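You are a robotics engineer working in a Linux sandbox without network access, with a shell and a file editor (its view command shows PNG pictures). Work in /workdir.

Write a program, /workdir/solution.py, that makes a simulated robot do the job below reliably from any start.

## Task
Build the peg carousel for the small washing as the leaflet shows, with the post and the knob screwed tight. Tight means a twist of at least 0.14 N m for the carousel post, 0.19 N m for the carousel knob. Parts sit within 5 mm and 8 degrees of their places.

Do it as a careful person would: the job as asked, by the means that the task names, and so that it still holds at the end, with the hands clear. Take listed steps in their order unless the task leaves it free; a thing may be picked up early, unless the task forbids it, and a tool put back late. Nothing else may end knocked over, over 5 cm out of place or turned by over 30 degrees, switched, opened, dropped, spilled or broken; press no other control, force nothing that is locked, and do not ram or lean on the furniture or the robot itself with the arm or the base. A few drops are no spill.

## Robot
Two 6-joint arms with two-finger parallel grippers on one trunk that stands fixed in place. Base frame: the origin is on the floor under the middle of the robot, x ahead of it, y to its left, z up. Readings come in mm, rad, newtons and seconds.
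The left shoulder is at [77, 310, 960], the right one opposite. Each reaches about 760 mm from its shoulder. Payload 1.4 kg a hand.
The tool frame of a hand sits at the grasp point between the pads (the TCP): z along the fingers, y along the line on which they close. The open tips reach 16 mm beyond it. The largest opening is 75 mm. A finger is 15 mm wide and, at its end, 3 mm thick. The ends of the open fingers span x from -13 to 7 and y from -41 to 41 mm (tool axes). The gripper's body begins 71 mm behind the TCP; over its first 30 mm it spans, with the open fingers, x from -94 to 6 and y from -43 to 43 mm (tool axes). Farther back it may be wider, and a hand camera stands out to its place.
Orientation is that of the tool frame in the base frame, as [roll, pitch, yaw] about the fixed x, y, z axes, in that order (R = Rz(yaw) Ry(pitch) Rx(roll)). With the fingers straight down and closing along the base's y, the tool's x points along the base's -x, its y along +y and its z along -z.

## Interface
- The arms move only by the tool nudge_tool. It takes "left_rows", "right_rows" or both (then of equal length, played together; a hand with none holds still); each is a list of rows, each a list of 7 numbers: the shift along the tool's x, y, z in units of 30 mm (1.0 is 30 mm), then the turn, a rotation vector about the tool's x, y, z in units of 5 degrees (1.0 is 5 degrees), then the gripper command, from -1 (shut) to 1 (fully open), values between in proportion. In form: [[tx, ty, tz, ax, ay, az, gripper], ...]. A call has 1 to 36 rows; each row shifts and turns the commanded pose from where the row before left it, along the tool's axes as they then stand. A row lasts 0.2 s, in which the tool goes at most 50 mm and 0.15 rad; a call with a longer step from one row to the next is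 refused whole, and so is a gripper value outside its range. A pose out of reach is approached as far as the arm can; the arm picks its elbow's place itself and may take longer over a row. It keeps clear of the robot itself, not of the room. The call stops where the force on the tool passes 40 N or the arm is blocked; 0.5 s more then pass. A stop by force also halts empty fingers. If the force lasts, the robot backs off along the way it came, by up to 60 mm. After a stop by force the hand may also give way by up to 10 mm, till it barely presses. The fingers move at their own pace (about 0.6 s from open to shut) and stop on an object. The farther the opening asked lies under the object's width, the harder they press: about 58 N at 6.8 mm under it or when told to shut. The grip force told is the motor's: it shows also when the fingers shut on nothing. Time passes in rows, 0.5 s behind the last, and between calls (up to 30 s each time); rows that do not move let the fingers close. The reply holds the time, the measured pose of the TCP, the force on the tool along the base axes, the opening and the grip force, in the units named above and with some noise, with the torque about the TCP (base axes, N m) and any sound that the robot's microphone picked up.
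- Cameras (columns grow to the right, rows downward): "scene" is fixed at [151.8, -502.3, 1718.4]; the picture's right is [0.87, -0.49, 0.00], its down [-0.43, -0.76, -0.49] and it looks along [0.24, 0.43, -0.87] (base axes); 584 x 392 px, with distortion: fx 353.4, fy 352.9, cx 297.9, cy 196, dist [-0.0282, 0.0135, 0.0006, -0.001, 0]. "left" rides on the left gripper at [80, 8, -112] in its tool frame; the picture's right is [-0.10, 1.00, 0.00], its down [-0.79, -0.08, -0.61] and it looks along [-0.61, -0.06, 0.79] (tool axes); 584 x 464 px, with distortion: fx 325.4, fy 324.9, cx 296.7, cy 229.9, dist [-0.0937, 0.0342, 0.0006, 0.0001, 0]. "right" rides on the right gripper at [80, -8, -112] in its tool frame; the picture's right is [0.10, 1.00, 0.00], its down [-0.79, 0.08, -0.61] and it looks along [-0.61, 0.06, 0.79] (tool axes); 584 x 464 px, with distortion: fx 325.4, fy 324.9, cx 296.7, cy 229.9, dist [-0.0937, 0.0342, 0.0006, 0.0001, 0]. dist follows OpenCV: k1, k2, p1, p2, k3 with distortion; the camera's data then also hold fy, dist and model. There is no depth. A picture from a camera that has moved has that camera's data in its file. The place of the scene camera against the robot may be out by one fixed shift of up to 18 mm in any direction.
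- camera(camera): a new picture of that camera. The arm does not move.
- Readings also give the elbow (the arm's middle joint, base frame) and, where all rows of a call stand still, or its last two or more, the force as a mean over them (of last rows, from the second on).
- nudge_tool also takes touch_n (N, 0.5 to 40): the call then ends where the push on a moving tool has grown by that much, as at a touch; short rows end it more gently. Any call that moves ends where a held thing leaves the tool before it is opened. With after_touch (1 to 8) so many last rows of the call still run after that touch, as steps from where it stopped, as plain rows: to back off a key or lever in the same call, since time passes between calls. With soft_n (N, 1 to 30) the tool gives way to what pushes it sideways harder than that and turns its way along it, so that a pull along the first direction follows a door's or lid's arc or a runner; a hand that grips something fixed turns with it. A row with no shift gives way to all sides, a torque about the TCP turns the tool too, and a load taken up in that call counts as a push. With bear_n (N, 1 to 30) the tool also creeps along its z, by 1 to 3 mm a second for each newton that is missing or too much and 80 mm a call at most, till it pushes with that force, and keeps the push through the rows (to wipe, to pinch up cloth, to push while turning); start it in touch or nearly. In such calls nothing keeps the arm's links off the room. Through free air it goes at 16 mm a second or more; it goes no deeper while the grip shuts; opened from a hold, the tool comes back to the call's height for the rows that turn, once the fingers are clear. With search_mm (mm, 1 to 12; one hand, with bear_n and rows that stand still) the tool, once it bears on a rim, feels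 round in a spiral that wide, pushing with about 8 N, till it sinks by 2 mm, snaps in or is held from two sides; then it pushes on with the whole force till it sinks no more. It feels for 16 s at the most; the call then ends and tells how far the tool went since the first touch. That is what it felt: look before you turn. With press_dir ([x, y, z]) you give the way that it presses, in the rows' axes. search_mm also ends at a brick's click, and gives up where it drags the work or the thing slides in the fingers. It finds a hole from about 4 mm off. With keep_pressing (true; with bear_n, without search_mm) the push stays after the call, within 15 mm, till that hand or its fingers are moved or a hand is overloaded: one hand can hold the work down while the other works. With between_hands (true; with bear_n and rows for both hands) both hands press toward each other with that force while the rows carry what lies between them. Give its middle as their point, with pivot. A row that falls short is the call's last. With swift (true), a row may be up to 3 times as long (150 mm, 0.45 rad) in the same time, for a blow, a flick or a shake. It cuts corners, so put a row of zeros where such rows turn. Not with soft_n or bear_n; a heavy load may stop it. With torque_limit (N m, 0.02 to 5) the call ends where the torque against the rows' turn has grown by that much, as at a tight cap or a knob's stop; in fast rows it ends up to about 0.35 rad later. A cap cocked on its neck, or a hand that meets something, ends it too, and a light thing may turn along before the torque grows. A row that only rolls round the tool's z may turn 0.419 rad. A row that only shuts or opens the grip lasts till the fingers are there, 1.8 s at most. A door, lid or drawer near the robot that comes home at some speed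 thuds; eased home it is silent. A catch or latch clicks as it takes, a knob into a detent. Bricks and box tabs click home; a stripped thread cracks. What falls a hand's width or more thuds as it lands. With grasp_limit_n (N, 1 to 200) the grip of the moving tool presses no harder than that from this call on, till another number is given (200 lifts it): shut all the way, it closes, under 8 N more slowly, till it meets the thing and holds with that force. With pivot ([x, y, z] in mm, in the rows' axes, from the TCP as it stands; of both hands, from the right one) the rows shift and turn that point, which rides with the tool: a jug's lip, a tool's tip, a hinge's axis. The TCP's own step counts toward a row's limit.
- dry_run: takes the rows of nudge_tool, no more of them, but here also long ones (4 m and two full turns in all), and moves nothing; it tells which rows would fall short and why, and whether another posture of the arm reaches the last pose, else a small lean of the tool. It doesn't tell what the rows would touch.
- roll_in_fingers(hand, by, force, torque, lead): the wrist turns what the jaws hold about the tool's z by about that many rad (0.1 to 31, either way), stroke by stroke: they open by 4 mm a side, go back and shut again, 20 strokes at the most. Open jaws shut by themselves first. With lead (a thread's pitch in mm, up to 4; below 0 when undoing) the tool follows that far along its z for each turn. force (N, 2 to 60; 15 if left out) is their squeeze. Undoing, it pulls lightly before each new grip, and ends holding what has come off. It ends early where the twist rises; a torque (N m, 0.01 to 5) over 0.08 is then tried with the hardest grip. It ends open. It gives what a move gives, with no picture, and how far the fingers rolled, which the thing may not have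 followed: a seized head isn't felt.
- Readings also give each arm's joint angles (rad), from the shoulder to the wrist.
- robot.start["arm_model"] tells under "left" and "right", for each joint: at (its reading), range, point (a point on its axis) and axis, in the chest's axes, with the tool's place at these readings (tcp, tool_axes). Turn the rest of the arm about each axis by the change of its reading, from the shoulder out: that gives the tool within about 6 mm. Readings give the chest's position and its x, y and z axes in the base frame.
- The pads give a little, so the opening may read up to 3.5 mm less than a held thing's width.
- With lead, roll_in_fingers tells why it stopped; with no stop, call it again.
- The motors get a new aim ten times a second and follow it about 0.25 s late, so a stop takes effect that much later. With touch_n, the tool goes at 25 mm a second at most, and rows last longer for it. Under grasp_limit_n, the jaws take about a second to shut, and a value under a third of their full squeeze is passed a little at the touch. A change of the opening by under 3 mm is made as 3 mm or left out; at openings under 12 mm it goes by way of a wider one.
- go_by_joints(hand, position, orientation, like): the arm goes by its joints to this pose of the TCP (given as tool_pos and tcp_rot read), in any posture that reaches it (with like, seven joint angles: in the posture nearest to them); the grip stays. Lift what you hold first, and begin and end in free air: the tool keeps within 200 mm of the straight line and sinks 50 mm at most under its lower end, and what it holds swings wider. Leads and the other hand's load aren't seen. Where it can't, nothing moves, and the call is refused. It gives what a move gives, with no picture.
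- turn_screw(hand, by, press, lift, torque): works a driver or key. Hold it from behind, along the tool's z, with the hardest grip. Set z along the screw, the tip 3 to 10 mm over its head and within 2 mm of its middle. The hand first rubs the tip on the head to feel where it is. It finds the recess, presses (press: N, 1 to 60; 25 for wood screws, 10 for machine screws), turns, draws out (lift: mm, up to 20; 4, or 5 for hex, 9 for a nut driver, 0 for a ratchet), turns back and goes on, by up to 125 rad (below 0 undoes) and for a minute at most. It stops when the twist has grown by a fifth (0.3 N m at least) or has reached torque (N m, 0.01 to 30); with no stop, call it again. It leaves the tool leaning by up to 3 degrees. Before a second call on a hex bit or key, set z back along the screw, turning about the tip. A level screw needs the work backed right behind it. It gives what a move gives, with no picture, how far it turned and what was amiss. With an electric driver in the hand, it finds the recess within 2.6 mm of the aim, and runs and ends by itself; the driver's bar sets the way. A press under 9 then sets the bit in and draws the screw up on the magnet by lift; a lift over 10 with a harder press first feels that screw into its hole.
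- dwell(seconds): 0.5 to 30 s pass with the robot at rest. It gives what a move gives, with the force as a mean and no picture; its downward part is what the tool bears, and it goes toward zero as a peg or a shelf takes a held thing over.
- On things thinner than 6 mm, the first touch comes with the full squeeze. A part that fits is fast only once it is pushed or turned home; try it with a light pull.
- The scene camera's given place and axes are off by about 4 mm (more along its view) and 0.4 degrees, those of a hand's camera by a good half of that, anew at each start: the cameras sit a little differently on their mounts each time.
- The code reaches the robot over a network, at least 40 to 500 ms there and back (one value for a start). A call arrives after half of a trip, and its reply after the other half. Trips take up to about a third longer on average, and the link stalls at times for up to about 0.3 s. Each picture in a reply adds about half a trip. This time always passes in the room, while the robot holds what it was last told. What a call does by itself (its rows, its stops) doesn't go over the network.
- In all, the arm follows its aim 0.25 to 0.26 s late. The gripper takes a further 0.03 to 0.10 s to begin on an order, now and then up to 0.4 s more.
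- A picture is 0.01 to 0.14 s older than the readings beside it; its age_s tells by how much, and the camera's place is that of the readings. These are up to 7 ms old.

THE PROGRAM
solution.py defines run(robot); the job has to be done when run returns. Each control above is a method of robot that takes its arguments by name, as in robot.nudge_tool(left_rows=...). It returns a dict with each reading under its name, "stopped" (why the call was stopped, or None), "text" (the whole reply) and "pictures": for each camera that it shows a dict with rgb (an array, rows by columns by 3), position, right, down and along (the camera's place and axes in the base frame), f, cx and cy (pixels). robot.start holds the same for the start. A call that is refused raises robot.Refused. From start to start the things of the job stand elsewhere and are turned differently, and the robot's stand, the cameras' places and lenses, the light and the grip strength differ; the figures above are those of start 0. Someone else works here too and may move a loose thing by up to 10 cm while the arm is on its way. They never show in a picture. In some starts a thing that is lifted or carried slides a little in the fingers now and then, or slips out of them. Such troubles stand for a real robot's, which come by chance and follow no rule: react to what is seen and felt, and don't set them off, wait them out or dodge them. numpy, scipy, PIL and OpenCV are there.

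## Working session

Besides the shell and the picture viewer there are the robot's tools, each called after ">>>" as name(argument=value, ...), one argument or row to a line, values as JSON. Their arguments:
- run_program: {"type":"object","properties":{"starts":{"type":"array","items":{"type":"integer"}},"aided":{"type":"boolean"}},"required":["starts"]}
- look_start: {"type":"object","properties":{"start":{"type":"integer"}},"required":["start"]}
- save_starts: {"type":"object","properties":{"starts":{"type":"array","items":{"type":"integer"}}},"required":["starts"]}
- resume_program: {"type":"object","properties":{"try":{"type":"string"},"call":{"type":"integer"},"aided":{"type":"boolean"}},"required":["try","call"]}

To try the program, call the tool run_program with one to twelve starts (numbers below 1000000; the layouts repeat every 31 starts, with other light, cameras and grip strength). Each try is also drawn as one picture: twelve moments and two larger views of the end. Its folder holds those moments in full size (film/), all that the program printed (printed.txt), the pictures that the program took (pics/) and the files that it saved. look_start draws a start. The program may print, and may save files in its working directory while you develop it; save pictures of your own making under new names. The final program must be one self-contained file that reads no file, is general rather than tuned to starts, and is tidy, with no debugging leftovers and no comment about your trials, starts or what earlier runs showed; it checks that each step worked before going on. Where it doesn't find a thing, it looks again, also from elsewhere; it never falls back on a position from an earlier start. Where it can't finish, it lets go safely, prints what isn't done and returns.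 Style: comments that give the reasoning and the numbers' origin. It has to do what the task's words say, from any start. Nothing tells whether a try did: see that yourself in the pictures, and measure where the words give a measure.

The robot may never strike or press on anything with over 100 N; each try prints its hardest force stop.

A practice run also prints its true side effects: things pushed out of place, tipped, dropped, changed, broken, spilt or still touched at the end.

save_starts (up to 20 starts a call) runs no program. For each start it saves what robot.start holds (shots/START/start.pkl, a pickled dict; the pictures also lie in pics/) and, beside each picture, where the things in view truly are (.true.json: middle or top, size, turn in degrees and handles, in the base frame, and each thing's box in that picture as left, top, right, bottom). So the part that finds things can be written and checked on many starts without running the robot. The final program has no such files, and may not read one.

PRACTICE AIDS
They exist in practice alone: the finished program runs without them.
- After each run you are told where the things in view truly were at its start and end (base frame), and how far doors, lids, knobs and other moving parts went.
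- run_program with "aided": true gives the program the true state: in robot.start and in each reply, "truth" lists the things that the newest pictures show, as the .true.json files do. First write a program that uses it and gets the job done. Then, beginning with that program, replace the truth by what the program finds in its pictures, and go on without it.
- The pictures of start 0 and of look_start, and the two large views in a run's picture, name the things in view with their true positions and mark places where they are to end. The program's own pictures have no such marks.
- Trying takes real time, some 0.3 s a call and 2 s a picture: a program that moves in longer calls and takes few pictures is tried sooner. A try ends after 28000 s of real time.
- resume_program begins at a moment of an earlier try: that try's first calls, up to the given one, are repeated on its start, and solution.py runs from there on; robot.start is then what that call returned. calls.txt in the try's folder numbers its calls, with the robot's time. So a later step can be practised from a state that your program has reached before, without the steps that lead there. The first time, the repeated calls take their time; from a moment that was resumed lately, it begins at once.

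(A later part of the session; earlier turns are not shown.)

```bash
cd /workdir/dev; ls; wc -l src/*.py; cat hz.py
```

```text
__pycache__
b0.pkl
b1.pkl
b2.pkl
build.py
bundle.py
bundle2.py
dl.py
e1.py
ed.py
errfit.py
ex.py
feas.py
feas2.py
fing.py
fing2.py
fitgeo.py
geo.py
hz.py
kin.py
lg.sh
ov.py
prog.py
q.py
rp.py
sheet.py
side.py
src
src_026
src_028
src_029
t1.py
t2.py
t3.py
t4.py
t5.py
t6.py
t7.py
t8.py
t9.py
util.py
vis.py
   195 src/a_geometry.py
   251 src/b_shapes.py
   250 src/c_picture.py
   355 src/d_world.py
   194 src/e_finder.py
   292 src/f_hands.py
   402 src/g_moves.py
   480 src/h_job.py
  2419 total
"""dev harness: call counting, checkpoints, logs"""
import os, traceback
from dl import *
class Counted:
    def __init__(s,robot,n=0): s.rb=robot; s.start=robot.start; s.Refused=robot.Refused; s.n=n; s.truth=robot.start.get('truth'); s.pics=0; s.t=robot.start.get('time_s',0)
    def __getattr__(s,name):
        f=getattr(s.rb,name)
        def g(**k):
            s.n+=1
            try: r=f(**k)
            except s.Refused as e: tape(name,k,str(e)); raise
            tape(name,k,r)
            if r.get('truth'): s.truth=r['truth']
            if name=='camera': s.pics+=1
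            s.t=r.get('time_s',s.t)
            extra=[l for l in r.get('text','').split('\n') if l and not l.startswith(('left_','right_','time_s','chest','truth','left joints','right joints'))]
            if name!='camera' and (extra or r.get('stopped')): log('TEXT',extra,'| stopped' if r.get('stopped') else '')
            return r
        return g
TAPE=[None]
def tape(name,k,r):
    if TAPE[0] is False: return
    if TAPE[0] is None:
        TAPE[0]=open('tape.pkl','wb'); pickle.dump(RB[0].start,TAPE[0]); open('prog_used.py','w').write(open(prog.__file__).read())
    if isinstance(r,dict):
        r=dict(r); r['pictures']={c:dict(p,rgb=cv2.imencode('.png',p['rgb'])[1]) for c,p in (r.get('pictures') or {}).items()} if name=='camera' else {}
    pickle.dump((name,k,r),TAPE[0]); TAPE[0].flush()
LOG=[None]; RB=[None]; LOOKS=[]
def log(*a):
    if LOG[0] is None: LOG[0]=open('log.txt','w')
    print('[%d %.0fs]'%(RB[0].n,RB[0].t) if RB[0] else '',*a,file=LOG[0],flush=True)
def say(*a): log(*a); print(*a)
_fit=World.fit; _see=World.see; FITS=[]
def fit(s,picture,side,thing,others,*a,**k):
    f=_fit(s,picture,side,thing,others,*a,**k)
    if f.count>=12: FITS.append('%s%s %.2f%s/%.1f'%((thing.kind[:5] if thing else 'fing'),'*' if thing and thing.holder else '',f.quality,'' if f.colour>.6 else '(c%.1f)'%f.colour,np.linalg.norm(f.step[:3])))
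    return f
def see(s,picture,side,openings,*a,**k):
    FITS.clear(); r=_see(s,picture,side,openings,*a,**k)
    if RB[0]:
        log('look',len(LOOKS),side,' '.join(FITS)); back=inv(s.tool(side)@s.mount(side))
        LOOKS.append(dict(pic=RB[0].pics,side=side,open=dict(openings),tools={h:back@s.tool(h) for h in BASES},things=[(t.kind,back@s.place(t)) for t in s.things],lens=(picture.focal,picture.centre,picture.dist)))
        TAPE[0] is False or (cv2.imwrite('look%03d.png'%(len(LOOKS)-1),picture.rgb[...,::-1]),pickle.dump(LOOKS[-1],open('looks.pkl','ab')))
    return r
World.fit=fit; World.see=see
def checkpoint(obj,name):
    rig=getattr(obj,'rig',obj); rb=rig.robot; rig.robot=None
    pickle.dump((obj,rb.n),open('ck_%s.pkl'%name,'wb')); rig.robot=rb; log('CHECKPOINT',name,rb.n)
def begin(robot,ck=None):
    if ck:
        obj,n=pickle.load(open(ck,'rb')); RB[0]=Counted(robot,n); rig=getattr(obj,'rig',obj); rig.robot=RB[0]
        for t in rig.world.things: t.shape=SHAPES[t.kind]
        for h in rig.hands.values(): h.__dict__.setdefault('sure',False)
        return obj
    RB[0]=Counted(robot); return RB[0]
def compare(world,kinds=None):
    out=[]
    for k,T,t in truth_poses(RB[0].truth or []):
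        if kinds and k not in kinds or not world.all(k): continue
        c=lambda th:apply(world.place(th),(th.shape.low+th.shape.high)/2)
        th=min(world.all(k),key=lambda th:np.linalg.norm(c(th)-t['centre']))
        out.append('%s %s tilt %s yaw %s d%s'%(k,np.array(t['centre']),t['tilt'],t['yaw'],(c(th)-t['centre']).round(1)))
    return '; '.join(out)
_arr=Hand.arrive
def arrive(s,T,*a,**k):
    q=s.joints(T); es=[]; send=s.send
    def snd(*a,**k):
        r=send(*a,**k); es.append(' '.join('%5.2f'%v for v in (q-s.world.joints[s.side])/DEG)); return r
    s.send=snd
    try: m=_arr(s,T,*a,**k)
    finally: del s.send
    log('arrive',s.side,'%.2f'%m,(q/DEG).round(0),s.way,' | '.join(es)); return m
Hand.arrive=arrive
def st(h): return '%s p%s op %.1f F%s M%s'%(h.side,h.tool()[:3,3].round(1),h.reading('opening'),h.reading('contact_force'),h.reading('ft_torque'))
def deg(s): return (s*[1,1,1,1/DEG,1/DEG,1/DEG]).round(2)

def _note(*a): log(*[np.round(x,2) if isinstance(x,(np.ndarray,float)) else x for x in a])
prog.note=_note
def survey(M):
    W=M.world; seed(W,RB[0].truth)
    for h in M.hands.values():
        for hd,p in ((0,0),(35 if h.side=='right' else -35,25)):
            c=W.one('arm tray' if h.side=='left' else 'peg tray').T[:3,3]
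            h.travel(pose(pointing(hd,p)[:3,:3],[c[0]-120,c[1],1000 if h.side=='right' else 960])); M.rig.look(h)
def steps(M,names):
    W=M.world
    for i,n in enumerate(names.split()):
        log('=====',n)
        try:
            if n.startswith('screw'): M.screw(W.one(n[5:]))
            else:
                try: M.mount(n.rstrip('0123456789'))
                except Trouble as e:
                    if "isn't where" not in str(e): raise
                    say(e)
                    for th in W.things:
                        c=[T for k,T,t in truth_poses(RB[0].truth) if k==th.kind and not any(apart(T,o.T)<8 for o in W.all(k))]
                        if th.sight is False and c: W.reset(th,c[0],spread([1,1,.05],[.03,.03,1]))
                    M.mount(n.rstrip('0123456789'))
        except Exception: say(n,traceback.format_exc()[-400:]); checkpoint(M,'fail'); return
        log(compare(W,[n.rstrip('0123456789'),'foot'])[:600]); checkpoint(M,n)
RAW=[]
_shoot=Rig.shoot
def record():
    def shoot(s,hand):
        d=s.robot.camera(camera=hand.side)["pictures"][hand.side]; picture=Picture(d)
        s.world.follow(hand.side, joints_for(hand.side, picture.given @ inv(s.world.mounts[hand.side])))
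        RAW.append((hand.side,dict(d),dict(s.world.joints),s.openings())); pickle.dump((RB[0].start,RAW),open('raw.pkl','wb'))
        return picture
    Rig.shoot=shoot
def listing(W):
    TP=truth_poses(RB[0].truth or []); out=[]
    for th in W.things:
        c=apply(W.place(th),(th.shape.low+th.shape.high)/2); m=[(np.linalg.norm(c-t['centre']),t) for k,T,t in TP if k==th.kind]
        n=th.kind+('?' if th.doubted else '')+('' if tilt_of(th.T)<3 else '(%.0f)'%tilt_of(th.T))
        if m: d,tt=min(m,key=lambda x:x[0]); out.append('%s:%.0f%s'%(n,d,'' if abs(tt['tilt']-tilt_of(th.T))<5 else '!T'))
        else: out.append(n)
    return ' '.join(out)
def full(robot,stop=None):
    M=Builder(begin(robot)); W=M.world; t0=time.time()
    sv=Builder.survey
    def survey(s):
        sv(s); log('SURVEY',listing(W))
        if stop=='survey': raise Trouble('stop')
    Builder.survey=survey
    try: M.build(); say('DONE %.0fs real'%(time.time()-t0))
    except Exception:
        log(traceback.format_exc()); say('FAIL',traceback.format_exc().split('\n')[-2][-150:],[k for k in ORDER if W.all(k,fitted=True)][-1:]); log(listing(W))
    checkpoint(M,'end')
```

```bash
cd /workdir/dev; cat src/f_hands.py
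```

```text
# ------------------------------------------------------------------------------------- hands

def read_pose(reply, side):
    return pose(Rotation.from_euler("xyz", reply[side + "_tcp_rot"]).as_matrix(), reply[side + "_tool_pos"])


def eased(n):
    """n fractions of a way that begins and ends slowly."""
    t = np.arange(1, n + 1) / n
    return t - 0.7 * np.sin(2 * np.pi * t) / (2 * np.pi)


class Room:
    """What one hand has to keep clear of: the table, the things, the trunk and the other arm."""
    # The trunk as dry_run shows it: a beam up to this x and z, and the shoulders and chest as balls on it.
    BEAM = np.array([150, 895])
    TRUNK = np.array([(60, y, z, 45) for y in (-300, 300) for z in (920, 960, 1000)] + [(0, 0, 930, 70), (0, 0, 1000, 70)])

    def __init__(self, hand, ignore=(), others=None, spin=0):
        """others are the joint angles at which the other arm is to be reckoned with; its present ones by default."""
        self.world, self.side = hand.world, hand.side
        others = [self.world.joints[hand.other.side]] if others is None else others
        # The robot's own guard stops a hand some 40 mm short of the other one.
        self.other = np.concatenate([self.TRUNK + [0, 0, 0, 10]] + [hand.other.balls(q) + [0, 0, 0, 45] for q in others])
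        things = [t for t in self.world.things if t not in ignore and t.holder != self.side]
        self.bodies = [(t.shape, inv(self.world.spun(t, spin))) for t in things]

    def clearance(self, q, local):
        """The least gap (mm, up to 40) of an arm whose joints read q and whose hand is these balls."""
        T, points, axes = self.world.true_chain(self.side, q)
        links = link_balls(points, axes)
        centres, radii = np.r_[apply(T, local[:, :3]), links[:, :3]], np.r_[local[:, 3], links[:, 3]]
        gap = min(40.0, (centres[:, 2] - radii).min() - self.world.charted,
                  (np.linalg.norm(np.maximum(centres[:, ::2] - self.BEAM, 0), axis=1) - radii).min(),
                  (cdist(centres, self.other[:, :3]) - radii[:, None] - self.other[:, 3]).min())
        for shape, back in self.bodies:
            p = apply(back, centres)
            near = np.linalg.norm(np.maximum(np.maximum(shape.low - p, p - shape.high), 0), axis=1) - radii < gap
            if near.any():
                gap = min(gap, (shape.distance(p[near]) - radii[near]).min())
        return gap


class Hand:
    """One arm. Its poses are true ones; the filter's errors turn them into what has to be commanded."""
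    LAG = np.array([0.1, 0.27, 0.25, 0.8, 0.55, 0.7]) * DEG  # friction leaves a moving joint so far behind
    LEVERS = np.array([450, 450, 400, 250, 170, 100])  # mm that the hand goes for a rad of each joint

    def __init__(self, rig, side):
        self.rig, self.world, self.side = rig, rig.world, side
        self.command, self.sure = read_pose(rig.reply, side), False  # the robot's commanded pose
        self.asked = 75.0  # the opening that the fingers are told
        self.width, self.home = 0.0, None  # the width that they gripped last, and where that thing came from
        self.way = np.zeros(6)  # the way (-1 to 1) that each joint is told to lead
        self.bias, self.arrivals, self.run_up = np.zeros(6), 0, None  # what the arrivals at this place have taught

    @property
    def other(self):
        return self.rig.hands["left" if self.side == "right" else "right"]

    @property
    def held(self):
        return next((t for t in self.world.things if t.holder == self.side), None)

    def holds(self):
        """Whether the fingers still stand on a thing of the width that they took; the pads give by up to 3.5 mm."""
        return self.reading("opening") > max(self.width - 5, 0.6)

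    def reading(self, name):
        return self.rig.reply[f"{self.side}_{name}"]

    def tool(self):
        return self.world.tool(self.side)

    def joints(self, T):
        return self.world.joints_for(self.side, T)

    def reaches(self, T, spare=0.02):
        return self.world.joint_room(self.side, self.joints(T)) > spare

    def outline(self, opening=None, load=None):
        """The hand's balls and those of its load (shape, pose in the tool frame), in the tool frame."""
        balls = cached(hand_balls, round(self.reading("opening") if opening is None else opening))
        load = load or (self.held and (self.held.shape, self.held.T))
        return np.r_[balls, np.c_[apply(load[1], load[0].skin), np.zeros(len(load[0].skin))]] if load else balls

    def balls(self, q):
        """Fewer and larger balls, for the whole arm with its load when the joints read q."""
        T, points, axes = self.world.true_chain(self.side, q)
        local = self.outline()
        local = np.r_[local[local[:, 3] > 10][::2], local[local[:, 3] <= 10][::9] + [0, 0, 0, 6], [(-10, 0, -10, 20)]]
        return np.r_[np.c_[apply(T, local[:, :3]), local[:, 3]], link_balls(points, axes)]

    # Commands

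    def send(self, path, **options):
        """Plays these joint angles, one for each row, and tells why the robot stopped, if it did."""
        poses, last = [], self.command
        for q in path:
            poses += between(last, chain(self.side, q)[0], 46, 8)
            last = poses[-1]
        for first in range(0, len(poses), 36):
            rows = []
            for T in poses[first:first + 36]:
                step = to_step(inv(self.command) @ T)
                rows.append([float(v) for v in (*step[:3] / 30, *step[3:] / DEG / 5, self.asked / 37.5 - 1)])
                self.command = T
            reply = self.rig.call("nudge_tool", **{self.side + "_rows": rows}, **options)
            if reply["stopped"]:  # the robot then takes the measured pose for its command
                self.command, self.sure = read_pose(reply, self.side), False
                return reply["stopped"]
            if any(name.startswith(self.side + " hand out of reach") for name in reply):
                self.command = chain(self.side, self.world.joints[self.side] + self.bias + self.way * self.LAG)[0]
                self.sure = False
                raise Trouble("the arm fell short of a pose")
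        return None

    def step_to(self, q):
        """A short way by the joints. It ends twice as exactly as rows do, and sets the command that rows start from."""
        T = chain(self.side, q)[0]
        try:
            reply = self.rig.call("go_by_joints", hand=self.side, position=T[:3, 3].tolist(), like=self.reading("joint angles"),
                                  orientation=Rotation.from_matrix(T[:3, :3]).as_euler("xyz").tolist())
        except self.rig.robot.Refused:
            return self.send([q])
        self.command, self.sure = read_pose(reply, self.side) if reply["stopped"] else T, not reply["stopped"]
        return reply["stopped"]

    def settle(self):
        """The robot's command isn't told, so after a stop it is set anew."""
        if not self.sure:
            self.step_to(self.commanded())

    def commanded(self):
        return joints_for(self.side, self.command)

    def set_opening(self, opening, **options):
        self.asked = float(np.clip(opening, 0, 75))
        self.send([self.commanded()], **options)

    def glide(self, poses, **options):
        """Follows these poses, one for each row, with each joint told to lead by its friction's lag."""
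        path, last = [], self.commanded() - self.bias - self.way * self.LAG
        for T in poses:
            q = self.joints(T)
            self.way = np.clip(self.way + (q - last) / (0.15 * DEG), -1, 1)
            path.append(q + self.bias + self.way * self.LAG)
            last = q
        return self.send(path, **options)

    def aim(self):
        """The true pose that the command stands for."""
        return self.world.true_chain(self.side, self.commanded() - self.bias - self.way * self.LAG)[0]

    def slide(self, T, pace=12, **options):
        return self.glide(between(self.aim(), T, pace, pace / 3), **options)

    def arrive(self, T, point=(0, 0, 0), onward=-UP, learn=True):
        """Brings a point of the tool frame to its place at T, along onward, and learns from the miss.

        Only a joint that has been moving for a while lags by the same angle each time. So the run-up of
        12 mm also turns the tool about the point, in the way that moves even the idlest joint the most.
        """
        if np.abs((self.joints(T) - self.world.joints[self.side]) * self.LEVERS).max() > 70:  # too far to go unchecked
            self.travel(moved(T, -12 * onward))
        if self.run_up is None:
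            pivot = at(*apply(T, point))
            starts = self.world.rough_joints(self.side, np.array(
                [moved(pivot @ turn(*a) @ inv(pivot) @ T, -12 * onward) for a in itertools.product((-1.6, 0, 1.6), repeat=3)]))
            ways = self.world.rough_joints(self.side, T) - starts
            self.run_up = ways[np.argmax((np.abs(ways) / (self.LAG + 0.5 * DEG)).min(1) + np.minimum(
                self.world.joint_room(self.side, starts) - 0.02, 0) * 100 - np.abs(ways).max(1) / (20 * DEG))]
        q, self.way = self.joints(T), np.sign(self.run_up)
        lead = self.way * self.LAG
        if self.send([q + self.bias - self.run_up - lead]) or self.step_to(q + self.bias + lead):
            raise Trouble("the hand met something")
        if learn:
            self.arrivals += 1
            self.bias = np.clip(self.bias + max(1 / self.arrivals, 0.4) * (q - self.world.joints[self.side]), -1.2 * DEG, 1.2 * DEG)

    # Ways through the room

    def waypoints(self, T):
        """Joint angles for poses near T: back along the fingers, higher up and farther in or out."""
        out = (T[:3, 3] - BASES[self.side]) * [1, 1, 0]
        radius = np.linalg.norm(out)
        shifts = [up * UP - inward * out / radius for up in (0, 35, 80, 140, 220) for inward in (-50, 0, 50, 110, 190)
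                  if radius - inward > 170 and (up or inward)]
        for shift in shifts + [-back * T[:3, 2] for back in (30, 70)]:
            for pitch in (0, 15, 30, 45):
                q = self.joints(pose(rot(np.cross(out, UP) / radius * pitch * DEG) @ T[:3, :3], T[:3, 3] + shift))
                if self.world.joint_room(self.side, q) > 0.03:
                    yield q
                    break

    def route(self, goal, local, room):
        """A short and roomy way to these joint angles as stretches (from, to, gaps on the way); None if there is none."""
        ends = np.array([self.world.joints[self.side], goal])
        end_gaps = np.array([room.clearance(q, local) for q in ends])
        if end_gaps[1] < -3:
            return None
        nodes = [*ends] + [q for end in ends for q in self.waypoints(self.world.true_chain(self.side, end)[0])
                           if room.clearance(q, local) > 12]
        lengths = cdist(np.array(nodes) * self.LEVERS, np.array(nodes) * self.LEVERS) + 40  # a corner costs time
        cost, stretches = lengths + 80, {}  # a stretch that has been checked is preferred

        def toll(a, b):
            """12 mm cover the arm's lag and swing, and 28 mm the map's errors too; the ends may be tighter."""
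            way = np.linspace(a, b, int(np.linalg.norm((b - a) * self.LEVERS) / 14) + 3)
            far = cdist(way * self.LEVERS, ends * self.LEVERS)
            gaps = np.zeros(len(way))
            for i in np.argsort(-(np.arange(len(way)) * 0.618 % 1)):  # in scattered order, to meet an obstacle early
                gaps[i] = room.clearance(way[i], local)
                if gaps[i] < min(12, *(end_gaps - 1 + 0.1 * far[i])):
                    return np.inf, None
            wanted = np.minimum(28, (end_gaps + 0.35 * far).min(1))
            return 0.6 * np.sum(np.maximum(wanted - gaps, 0) ** 2), (a, b, gaps)

        while True:
            length, before = dijkstra(cost, indices=1, return_predecessors=True)
            if np.isinf(length[0]):
                return None
            path = [0]
            while path[-1] != 1:
                path.append(before[path[-1]])
            edges = list(itertools.pairwise(path))
            for edge in edges:
                if edge not in stretches:
                    extra, stretches[edge] = toll(*(nodes[i] for i in edge))
                    cost[edge] = cost[edge[::-1]] = lengths[edge] + extra
                    if extra > 80:
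                        break
            else:
                return [stretches[edge] for edge in edges]

    def travel(self, T, opening=None):
        """Goes to T by a clear way, slowly at corners and in tight places; the fingers take the opening on the way."""
        widest = max(self.reading("opening"), opening or 0)
        local = np.r_[self.outline(), self.outline(widest)] if widest > self.reading("opening") + 3 else self.outline()
        stretches = self.route(self.joints(T), local, Room(self)) if self.reaches(T, 0) else None
        if stretches is None:
            raise NoWay("there is no clear way for the hand")
        if opening is not None:
            self.asked = opening
        self.settle()
        self.way, self.bias, self.arrivals, self.run_up = np.zeros(6), np.zeros(6), 0, None
        path = []
        for a, b, gaps in stretches:
            along = np.linspace(0, np.linalg.norm((b - a) * self.LEVERS) + 1e-6, len(gaps))
            limits = np.clip(1.6 * gaps, 10, 46)  # mm a row
            limits[[0, -1]] = 7
            paces = np.sqrt((limits ** 2 + 20 * np.abs(along[:, None] - along)).min(1))  # 10 mm a row faster with each row
            times = np.r_[0, np.cumsum(2 * np.diff(along) / (paces[1:] + paces[:-1]))]
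            rows = np.linspace(0, times[-1], int(times[-1]) + 2)[1:]
            path += [a + t * (b - a) for t in np.interp(rows, times, along / along[-1])]
        if self.send(path):
            raise Trouble("the hand met something")


class Rig:
    """The robot's two hands and cameras, with the filter that is fed by them."""

    def __init__(self, robot):
        self.robot, self.reply = robot, robot.start
        mounts = {s: inv(read_pose(self.reply, s)) @ Picture(self.reply["pictures"][s]).given for s in BASES}
        self.world = World(mounts, {s: joints_for(s, read_pose(self.reply, s)) for s in BASES})
        self.hands = {side: Hand(self, side) for side in BASES}

    def call(self, name, **arguments):
        self.reply = getattr(self.robot, name)(**arguments)
        for side in BASES:
            self.world.follow(side, joints_for(side, read_pose(self.reply, side)))
        return self.reply

    def openings(self):
        return {side: hand.reading("opening") for side, hand in self.hands.items()}

    def shoot(self, hand):
        picture = Picture(self.robot.camera(camera=hand.side)["pictures"][hand.side])
        self.world.follow(hand.side, joints_for(hand.side, picture.given @ inv(self.world.mounts[hand.side])))
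        return picture

    def look(self, hands, *focus):
        """Takes a picture with each hand and fits what they show; a thing is in sight if any of them shows it."""
        sights = {}
        for hand in hands:
            self.world.see(self.shoot(hand), hand.side, self.openings(), focus)
            sights.update({t: t.sight or sights.get(t, False) for t in self.world.things if t.sight is not None})
        for thing, sight in sights.items():
            thing.sight = sight
```

```bash
cd /workdir/dev; cat src/g_moves.py
```

```text
# --------------------------------------------------------------------------- taking and fitting

# For each round part: the width that is gripped, the height (on the part) of the fingers' lowest
# corner, and how far beyond the TCP the pads meet the part's axis.
ROUND_GRIPS = {"foot": (6.2, 24.8, 12.5), "post": (14, 162, 2), "hub": (24, 29, 8), "disc": (36, 4.5, 12),
               "knob": (34, 3, 9), "peg": (21, 48.5, 10)}
# For each part: how far it is drawn up to come free, how high over its seat it can be carried in, and
# how high over its seat the close fit begins.
HEIGHTS = {"foot": (5, 5, 0), "dish": (30, 30, 4), "post": (55, 22, 2), "hub": (25, 72, 52), "arm": (35, 36, 22),
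           "disc": (20, 34, 10), "knob": (25, 22, 2), "peg": (38, 62, 50)}
BACK = at(z=-32)  # so far a hand stays back along its fingers before it takes and after it lets go
DISH_SLANT = 24.4  # its wall goes out by 10 mm in 22 mm


def round_grip(kind, heading, pitch, depth=None):
    _, floor, usual = ROUND_GRIPS[kind]
    depth = depth or usual
    height = floor + (16 - depth) * np.cos(pitch * DEG) + 6 * abs(np.sin(pitch * DEG))
    return at(z=height) @ pointing(heading, pitch) @ at(z=-depth)


class Grasp:
    """A hand's pose T in a part's frame, the width that it meets there and how wide it opens for it.

    Where the hand can only get there leaning, it comes at the pose first; the pads then turn the part true.
    """

    def __init__(self, T, width, cost, first=None):
        self.T, self.width, self.cost, self.opening = T, width, cost, width + 16
        self.first = T if first is None else first


def grasps(kind, lying):
    """The ways to take a part. Steep hands see more and hang their camera higher."""
    found = []
    if kind == "arm" and lying:  # across the bar's height; the fingers' lowest corner stays 1 mm over the floor
        for side, heading, x, pitch in itertools.product((-90, 90), (0, 180), (-10, 22), range(-50, 51, 10)):
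            depth = 16 - (5.5 - 6.5 * abs(np.sin(pitch * DEG))) / np.cos(pitch * DEG)
            found.append(Grasp(at(x, 0, 28.3) @ turn(x=side) @ pointing(heading, pitch) @ at(z=-depth), 11.4, abs(pitch)))
    elif kind == "arm":
        for heading, x, pitch, lean in itertools.product((0, 180), (-15, 10), range(-20, 51, 10), (0, -6, 6, -12, 12)):
            T = at(x, 0, 28) @ pointing(heading, pitch) @ at(z=-8)
            found.append(Grasp(T, 9.7, abs(pitch) + 5 * abs(lean) + x / 5, at(z=28) @ turn(x=lean) @ at(z=-28) @ T))
    elif kind == "dish":
        for pitch, heading, s in itertools.product(range(0, 61, 10), range(0, 360, 15), (-1, 1)):
            T = at(yaw=heading) @ at(0, s * 61.5, 15.5) @ turn(x=-s * DISH_SLANT) @ pointing(0, pitch) @ at(z=-11)
            found.append(Grasp(T, 2.9, pitch))
    elif lying:  # slanting, so that the hand is over the table before and over the part after
        for pitch, heading in itertools.product(range(-70, 71, 10), range(0, 360, 90)):
            found.append(Grasp(round_grip(kind, heading, pitch, 11.5), ROUND_GRIPS[kind][0], abs(pitch)))
    else:
        for pitch, heading in itertools.product(range(0, 61, 10), range(0, 360, 15)):
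            found.append(Grasp(round_grip(kind, heading, pitch), ROUND_GRIPS[kind][0], pitch))
    return found


def strain(hand, poses, spare=0.04):
    """A cost that grows towards the joints' ends, infinite out of reach: the worst of some tool poses (or arrays)."""
    q = hand.world.rough_joints(hand.side, np.array(poses))
    room = hand.world.joint_room(hand.side, q)
    cost = 2 / np.maximum(room, 0.04) + 8 * q[..., 5] ** 2 + 15 * q[..., 4] ** 2 + 40 * np.maximum(1.1 - q[..., 2], 0) ** 2
    return np.where(room > spare, cost, np.inf).max(0)


class Target:
    """Where a part is to go: a seat in a parent's frame (the base frame for None), once the hub is spun so far."""

    def __init__(self, world, parent, seat, spin=0, cost=0):
        self.parent, self.seat, self.spin, self.cost = parent, seat, spin, cost
        self.T = seat if parent is None else world.spun(parent, spin) @ seat


class Mover:
    """Takes parts and fits them onto or into others."""

    def __init__(self, robot):
        self.rig = Rig(robot)
        self.world, self.hands = self.rig.world, self.rig.hands
        self.failures, self.random = 0, np.random.default_rng(0)

    def whim(self, shape=None):
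        """An extra cost by chance that grows with each failure of a step, so that another way is tried."""
        return self.random.uniform(0, 25 * self.failures, shape)

    def costs(self, hand, things, targets):
        """For each thing: its grasps, and the cost of carrying it to each of targets with each of them."""
        lift, drop, _ = HEIGHTS[things[0].kind]
        putting = {}
        for thing in things:
            ways = cached(grasps, thing.kind, thing.lies())
            if thing.lies() not in putting:
                T = np.array(targets)[:, None] @ np.array([grasp.T for grasp in ways])
                putting[thing.lies()] = strain(hand, (T, T @ BACK, at(z=drop) @ T)) + [grasp.cost for grasp in ways]
            T = thing.T @ np.array([grasp.first for grasp in ways])
            yield thing, ways, putting[thing.lies()] + strain(hand, (T, T @ BACK, at(z=lift) @ T))

    def plan(self, things, targets, ignore=()):
        """The easiest (hand, thing, grasp, target) that is in reach and clear at both ends; None if there is none."""
        lift, drop, _ = HEIGHTS[things[0].kind]
        options, rooms, takeable = [], {}, {}
        for hand in self.hands.values():
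            for thing, ways, costs in self.costs(hand, things, [target.T for target in targets]):
                costs = costs + [[target.cost] for target in targets] + self.whim(costs.shape)
                options += [(costs[k, g], hand, thing, ways[g], targets[k]) for k, g in np.argwhere(costs < np.inf)]

        def clear(hand, thing, grasp, T, height, spin):
            if (hand, thing, spin) not in rooms:
                rooms[hand, thing, spin] = Room(hand, [thing, *ignore], (), spin)
            local = cached(hand_balls, round(grasp.opening))
            return all(rooms[hand, thing, spin].clearance(hand.joints(P), local) > 0.5
                       for P in (T, T @ BACK, raised(T, height / 2), raised(T, height)))

        patience = 1500  # each check takes some ms
        for cost, hand, thing, grasp, target in sorted(options, key=lambda o: o[0]):
            if (hand, thing, grasp) not in takeable:
                takeable[hand, thing, grasp] = clear(hand, thing, grasp, thing.T @ grasp.first, lift, 0)
            if takeable[hand, thing, grasp]:
                if clear(hand, thing, grasp, raised(target.T, 3) @ grasp.T, drop, target.spin):
                    note("plan", cost, hand.side, thing.kind, "grasp", grasp.cost, "spin", target.spin)
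                    return hand, thing, grasp, target
                patience -= 1
                if not patience:
                    break
        return None

    def park(self, hand):
        """Takes a hand out of the other's way, to its own side."""
        s = 1 if hand.side == "left" else -1
        T = pose(pointing(s * 20, 15)[:3, :3], (270, s * 400, 1020))
        if apart(hand.tool(), T) > 40:
            hand.travel(T, None if hand.held else 75)

    def make_way(self, hand):
        """Parks the other hand; this one goes first where it is in the way of that."""
        try:
            self.park(hand.other)
        except NoWay:
            self.park(hand)
            self.park(hand.other)

    def go(self, hand, T, opening=None, berth=300):
        """Travels to T. The other hand is parked first if it is within berth of that place or blocks the way."""
        if np.linalg.norm(hand.other.tool()[:3, 3] - T[:3, 3]) > berth:
            with contextlib.suppress(NoWay):
                return hand.travel(T, opening)
        self.make_way(hand)
        hand.travel(T, opening)

    def approach(self, hand, thing, grasp):
        """Brings the open fingers round a thing, looking twice on the way."""
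        self.go(hand, thing.T @ grasp.first @ BACK, grasp.opening + 4)
        self.rig.look([hand], thing)
        if thing.sight:
            hand.asked = grasp.opening
            hand.arrive(thing.T @ grasp.first @ at(z=-20), onward=hand.tool()[:3, 2])
            self.rig.look([hand], thing)
        if not thing.sight:
            thing.doubted = not thing.fitted
            raise Trouble(f"the {thing.kind} isn't where it was")
        if hand.slide(thing.T @ grasp.first, 7):
            raise Trouble("the hand met something")

    def grip(self, hand, thing, grasp):
        self.approach(hand, thing, grasp)
        hand.set_opening(0)
        if abs(hand.reading("opening") - grasp.width + 1) > 3.2:
            thing.doubted = True
            raise Trouble(f"the fingers missed the {thing.kind}")
        hand.width = grasp.width
        thing.T = thing.T @ grasp.first @ inv(grasp.T)
        self.world.take(thing, hand.side, spread(0.7, 1.5))

    def take(self, hand, thing, grasp):
        hand.home = thing.T
        self.grip(hand, thing, grasp)
        hand.slide(raised(hand.tool(), HEIGHTS[thing.kind][0]), 7)
        self.world.loosen([thing], spread(0.5, 1.5), np.eye(4))
        self.look_at_load(hand, [hand])
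        note("in hand", to_step(grasp.T @ thing.T) / [1, 1, 1, DEG, DEG, DEG])

    def look_at_load(self, hand, eyes, *focus):
        if not hand.holds():
            raise Trouble(f"the {hand.held.kind} slipped out of the fingers")
        self.rig.look(eyes, *focus)

    def let_go(self, hand):
        hand.set_opening(hand.width + 16)
        hand.slide(hand.tool() @ BACK)

    def set_down(self, hand, T):
        """Puts what a hand holds down at a rest pose."""
        thing, lift = hand.held, HEIGHTS[hand.held.kind][0]
        self.go(hand, raised(T, lift + 5) @ inv(thing.T))
        for _ in range(2):
            self.look_at_load(hand, [hand])
            hand.arrive(raised(T, lift - 8) @ inv(thing.T), thing.T[:3, 3])
        hand.slide(T @ inv(thing.T), 5, touch_n=8)
        self.world.reset(thing, T, spread([2, 2, 0.5], [1.5, 1.5, 3 if thing.kind in YAW_SIGMA or tilt_of(T) > 45 else 0.01]))
        self.let_go(hand)
        self.rig.look([hand], thing)
        thing.doubted = not thing.sight

    def views(self, hand, point, distance, pitch):
        """(cost, tool pose, direction) for the views of a point from about that distance and pitch that are in reach."""
        mount, radial = self.world.mount(hand.side), bearing(point - BASES[hand.side])
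        for turned, tipped, far, angle in itertools.product(range(-105, 106, 15), range(0, 51, 10), (1, 1.25, 1.6, 2.1), (12, 28)):
            # Up to 35 degrees from the fingers' direction, the gripper doesn't hide what the camera looks at.
            ray = np.array([-np.sin(angle * DEG), 0, np.cos(angle * DEG)])
            T = at(*point) @ pointing(radial + turned, tipped) @ at(*-mount[:3, 3] - far * distance * ray)
            cost = strain(hand, [T]) + 0.7 * abs(tipped + angle - 20 - pitch) + 70 * far
            if cost < np.inf:
                yield cost + self.whim(), T, T[:3, :3] @ ray

    @staticmethod
    def clear_views(hand, views, room):
        local = hand.outline(75)
        return (view for view in sorted(views, key=lambda v: v[0]) if room.clearance(hand.joints(view[1]), local) > 18)

    @staticmethod
    def take_view(hand, views):
        for _, T, ray in itertools.islice(views, 5):
            with contextlib.suppress(NoWay):
                if np.abs(to_step(inv(hand.tool()) @ T) * [1, 1, 1, 150, 150, 150]).max() > 10 or hand.asked < 75:
                    hand.travel(T, 75)
                return ray
        raise NoWay("no camera can get a view")

    def watch(self, hand, point, distance, pitch=0, heading=None):
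        """Brings a hand's camera to where it sees a point from about that distance, pitch and heading."""
        heading = bearing(point - BASES[hand.side]) if heading is None else heading
        views = [(cost + 0.6 * abs(wrap(bearing(ray) - heading)), T, ray) for cost, T, ray in self.views(hand, point, distance, pitch)]
        self.take_view(hand, self.clear_views(hand, views, Room(hand)))

    def witness(self, hand, poses, points, across):
        """Brings a camera to where it sees these points crosswise to another view, and tells its direction.

        The other hand will work at these poses; the points have to show with it at the first.
        """
        world, other, middle = self.world, hand.other, points.mean(0)
        joints = [other.joints(T) for T in poses]
        links = link_balls(*world.true_chain(other.side, joints[0])[1:])
        bodies = [(cached(hand_outline, round(other.reading("opening"))), poses[0])]
        bodies += [(t.shape, t.T) for t in world.things if t.fitted]

        def with_sight(cost, T, ray):
            back = inv(T @ world.mount(hand.side))
            shown = len(unhidden(apply(back, points), [(shape, back @ P) for shape, P in bodies])) / len(points)
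            behind_arm = (cdist(np.linspace(inv(back)[:3, 3], middle, 12), links[:, :3]) < links[:, 3]).any()
            return cost + 150 * (1 - shown) + 500 * behind_arm, T, ray

        views = [(cost + 200 * (across @ ray) ** 2, T, ray) for cost, T, ray in self.views(hand, middle, 190, 40)]
        views = itertools.islice(self.clear_views(hand, views, Room(hand, others=joints + [world.joints[other.side]])), 40)
        return self.take_view(hand, sorted(itertools.starmap(with_sight, views), key=lambda v: v[0]))

    def spin(self, angle):
        """Turns the hub by as much of that angle as one sweep allows: open fingers take a fitted arm round."""
        world, axis = self.world, at(*self.world.one("hub").T[:3, 3])
        angles = np.linspace(0, angle, 2 + int(abs(angle) / 4))
        turns = np.array([axis @ at(yaw=a) @ inv(axis) for a in angles])
        options = []
        for hand, arm, grasp in itertools.product(self.hands.values(), world.all("arm", fitted=True), cached(grasps, "arm", False)):
            if np.allclose(grasp.first, grasp.T) and not hand.held:
                T = turns @ arm.T @ grasp.T
                costs = np.maximum.accumulate(strain(hand, (T, T @ BACK)))
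                options += [(cost + grasp.cost - 2 * abs(angles[k]) + self.whim(), k, hand, arm, grasp) for k, cost in enumerate(costs)
                            if cost < np.inf and (abs(angles[k]) > 20 or k == len(angles) - 1)]
        for _, k, hand, arm, grasp in sorted(options, key=lambda o: o[0])[:600]:
            local = cached(hand_balls, round(grasp.opening))
            if all(Room(hand, [arm], (), angles[i]).clearance(hand.joints(turns[i] @ arm.T @ grasp.T @ back), local) > 2
                   for i in (0, k, k // 2) for back in (np.eye(4), BACK)):
                break
        else:
            raise Trouble("no hand can turn the hub")
        note("spin", angle, angles[k], hand.side)
        self.approach(hand, arm, grasp)
        hand.set_opening(grasp.width + 5)
        axis = at(*world.one("hub").T[:3, 3])
        hand.glide([axis @ at(yaw=angles[k] * t) @ inv(axis) @ arm.T @ grasp.T for t in eased(k + 3)])
        world.loosen(world.rotor(), spread(0, [0, 0, 2]), axis, at(yaw=angles[k]))
        world.rocked(world.all("arm", fitted=True))
        hand.width = grasp.width
        self.let_go(hand)
        world.shaken(0.5)
        self.rig.look([hand], arm, world.one("hub"))
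        note("spun", yaw_of(world.one("hub").T))

    def free_places(self, thing, rests, step):
        """Poses on a grid at which a thing could rest, 12 mm from all else and within the span of the trays."""
        world = self.world
        corners = np.concatenate([apply(t.T, t.shape.corners) for t in world.things if t.kind in TRAYS])
        low, high = corners.min(0)[:2], corners.max(0)[:2]
        bodies = [(t.shape, inv(world.place(t))) for t in world.things if t is not thing]
        for x, y, rest in itertools.product(np.arange(low[0], high[0], step), np.arange(low[1], high[1], step), rests):
            T = at(x, y, world.floor(np.array([x, y, 0]))) @ rest
            points = apply(T, thing.shape.skin[::1 + len(thing.shape.skin) // 60])
            points[:, 2] = np.maximum(points[:, 2], T[2, 3] - rest[2, 3] + 12)  # the floor itself is no obstacle
            if (points[:, :2] > low).all() and all(
                    shape.beyond(apply(back, points), 12) or shape.distance(apply(back, points)).min() > 12 for shape, back in bodies):
                yield T


class Insertion:
    """Brings the part that a hand holds into its seat, while the other hand's camera watches from the side."""
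    HOVER = 3  # mm over the rim; the height is known to about 1 mm
    # Where it keeps landing on the rim, the pictures err; then the aim goes round by about the fit's play.
    ROUND = 0.7 * np.array([(0, 0), (1, 0), (-1, 0), (0, 1), (0, -1), (0, 0), (0, 0)])

    def __init__(self, mover, hand, target):
        self.mover, self.world, self.hand, self.thing = mover, mover.world, hand, hand.held
        self.parent, self.seat = target.parent, target.seat
        _, self.drop, self.rim = HEIGHTS[self.thing.kind]
        self.lead = np.array([TENON_X * (self.thing.kind == "arm"), 0, 0])  # the point that goes in first
        # The post and the foot are plain and soon hidden, so the parts on them stand in for them.
        self.guides = [self.parent] + [t for t in self.world.carousel() if t.kind in UNMISTAKABLE and t is not self.parent
                                       and self.parent.kind in ("foot", "post")]
        self.aside = np.zeros(2)  # is added to the aim
        self.eyes, self.view = [hand], None  # the best camera first, and the direction of the other hand's view

    def over(self, height):
        """The tool pose with the part that high over its seat."""
        return self.parent.T @ raised(self.seat, height) @ at(*self.aside) @ inv(self.thing.T)

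    def look(self, eyes):
        """Tells how far the leading point is from its seated place."""
        self.mover.look_at_load(self.hand, eyes, *self.guides, self.thing)
        return apply(inv(self.parent.T @ self.seat) @ self.world.place(self.thing), self.lead) - self.lead

    def new_view(self):
        T, skin = self.over(self.rim + self.HOVER), self.thing.shape.skin
        points = apply(T @ self.thing.T, skin[np.argsort(np.linalg.norm(skin - self.lead, axis=1))[:24]])
        across = points.mean(0) - (T @ self.world.mount(self.hand.side))[:3, 3] if self.view is None else self.view
        with contextlib.suppress(NoWay):
            self.view = self.mover.witness(self.hand.other, [T, self.over(self.drop), self.over(0), self.over(0) @ BACK],
                                           points, across / np.linalg.norm(across))
            self.eyes = [self.hand.other, self.hand]
        note("view", self.view)

    def carry_in(self):
        self.new_view()
        before = self.hand.other.command
        self.mover.go(self.hand, self.over(self.drop), berth=300 * (self.view is None))
        if self.hand.other.command is not before:  # it had to make way
            self.eyes, self.view = [self.hand], None
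            self.new_view()
        self.world.loosen([self.thing], spread([1, 0.1, 1], [0.3, 2, 0.3]), np.eye(4))  # it may have slid between the pads
        note("carried", self.look(self.eyes))
        if not self.thing.sight or not any(guide.sight for guide in self.guides):
            raise Trouble(f"the {self.thing.kind} or its place can't be made out")
        if self.thing.kind == "post":  # its own hand's camera looks along it, so it takes two views from the side
            self.new_view()

    def arrive(self, height, learn=True):
        self.hand.arrive(self.over(height), apply(self.thing.T, self.lead), learn=learn)

    def align(self):
        """Practises the way down, ending over the rim, till the arm and the pictures agree on it."""
        hover = self.rim + self.HOVER * (2 if self.thing.kind == "post" else 1)
        for count in range(4):
            self.arrive(hover)
            miss = self.look(self.eyes if count == 0 or self.thing.kind == "post" else self.eyes[-1:])
            note("hover", miss)
            if np.linalg.norm(miss[:2] - self.aside) < 0.65 and abs(miss[2] - hover) < 1.5 and self.hand.arrivals > 1:
                return
        if np.linalg.norm(miss - np.r_[self.aside, hover]) > 3.5:
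            raise Trouble(f"the {self.thing.kind} can't be lined up")

    def enter(self):
        """Goes down as practised, but past the rim, and on to the seat if it is in. Tells where the part got to."""
        self.arrive(self.rim - 2.5, learn=False)
        if self.rim > 6:  # a push of 5 mm is about 10 N; the hub rocks by 3 mm under a peg
            depth = 7 if self.thing.kind == "peg" else 5
            self.hand.slide(self.over(self.rim - depth), 3)
            self.world.rocked([self.parent] if self.thing.kind == "peg" else [])
            miss = self.look(self.eyes[:1])
            note("probe", miss, self.hand.reading("contact_force"))
            if miss[2] > self.rim - 2.2:
                return miss
        for push in range(3):
            self.hand.slide(self.over(-1.5 - push), 5, touch_n=8 + 2 * push)
            miss = self.look(self.eyes[:1])
            note("pushed", miss, self.hand.reading("contact_force"))
            if not 1.5 < miss[2] < self.rim - 4:
                break
        return miss

    def run(self):
        self.carry_in()
        for tries, offset in enumerate(self.ROUND):
            self.align()
            miss = self.enter()
            if miss[2] < 1.5 and np.linalg.norm(miss[:2]) < 2:
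                return
            self.hand.slide(self.over(self.rim + 10), 5)
            self.aside = np.clip(self.aside + 0.5 * (offset - miss[:2]) + 0.5 * offset, -1.3, 1.3)
            self.world.loosen([self.thing], spread(0.3, [0.1, 1.5, 0.1]), np.eye(4))  # a push turns it between the pads
            self.world.shaken(0.3, 1)
            self.world.rocked([self.parent] if self.thing.kind == "peg" else [])
            if tries % 2:
                self.new_view()
        raise Trouble(f"the {self.thing.kind} doesn't go in")
```

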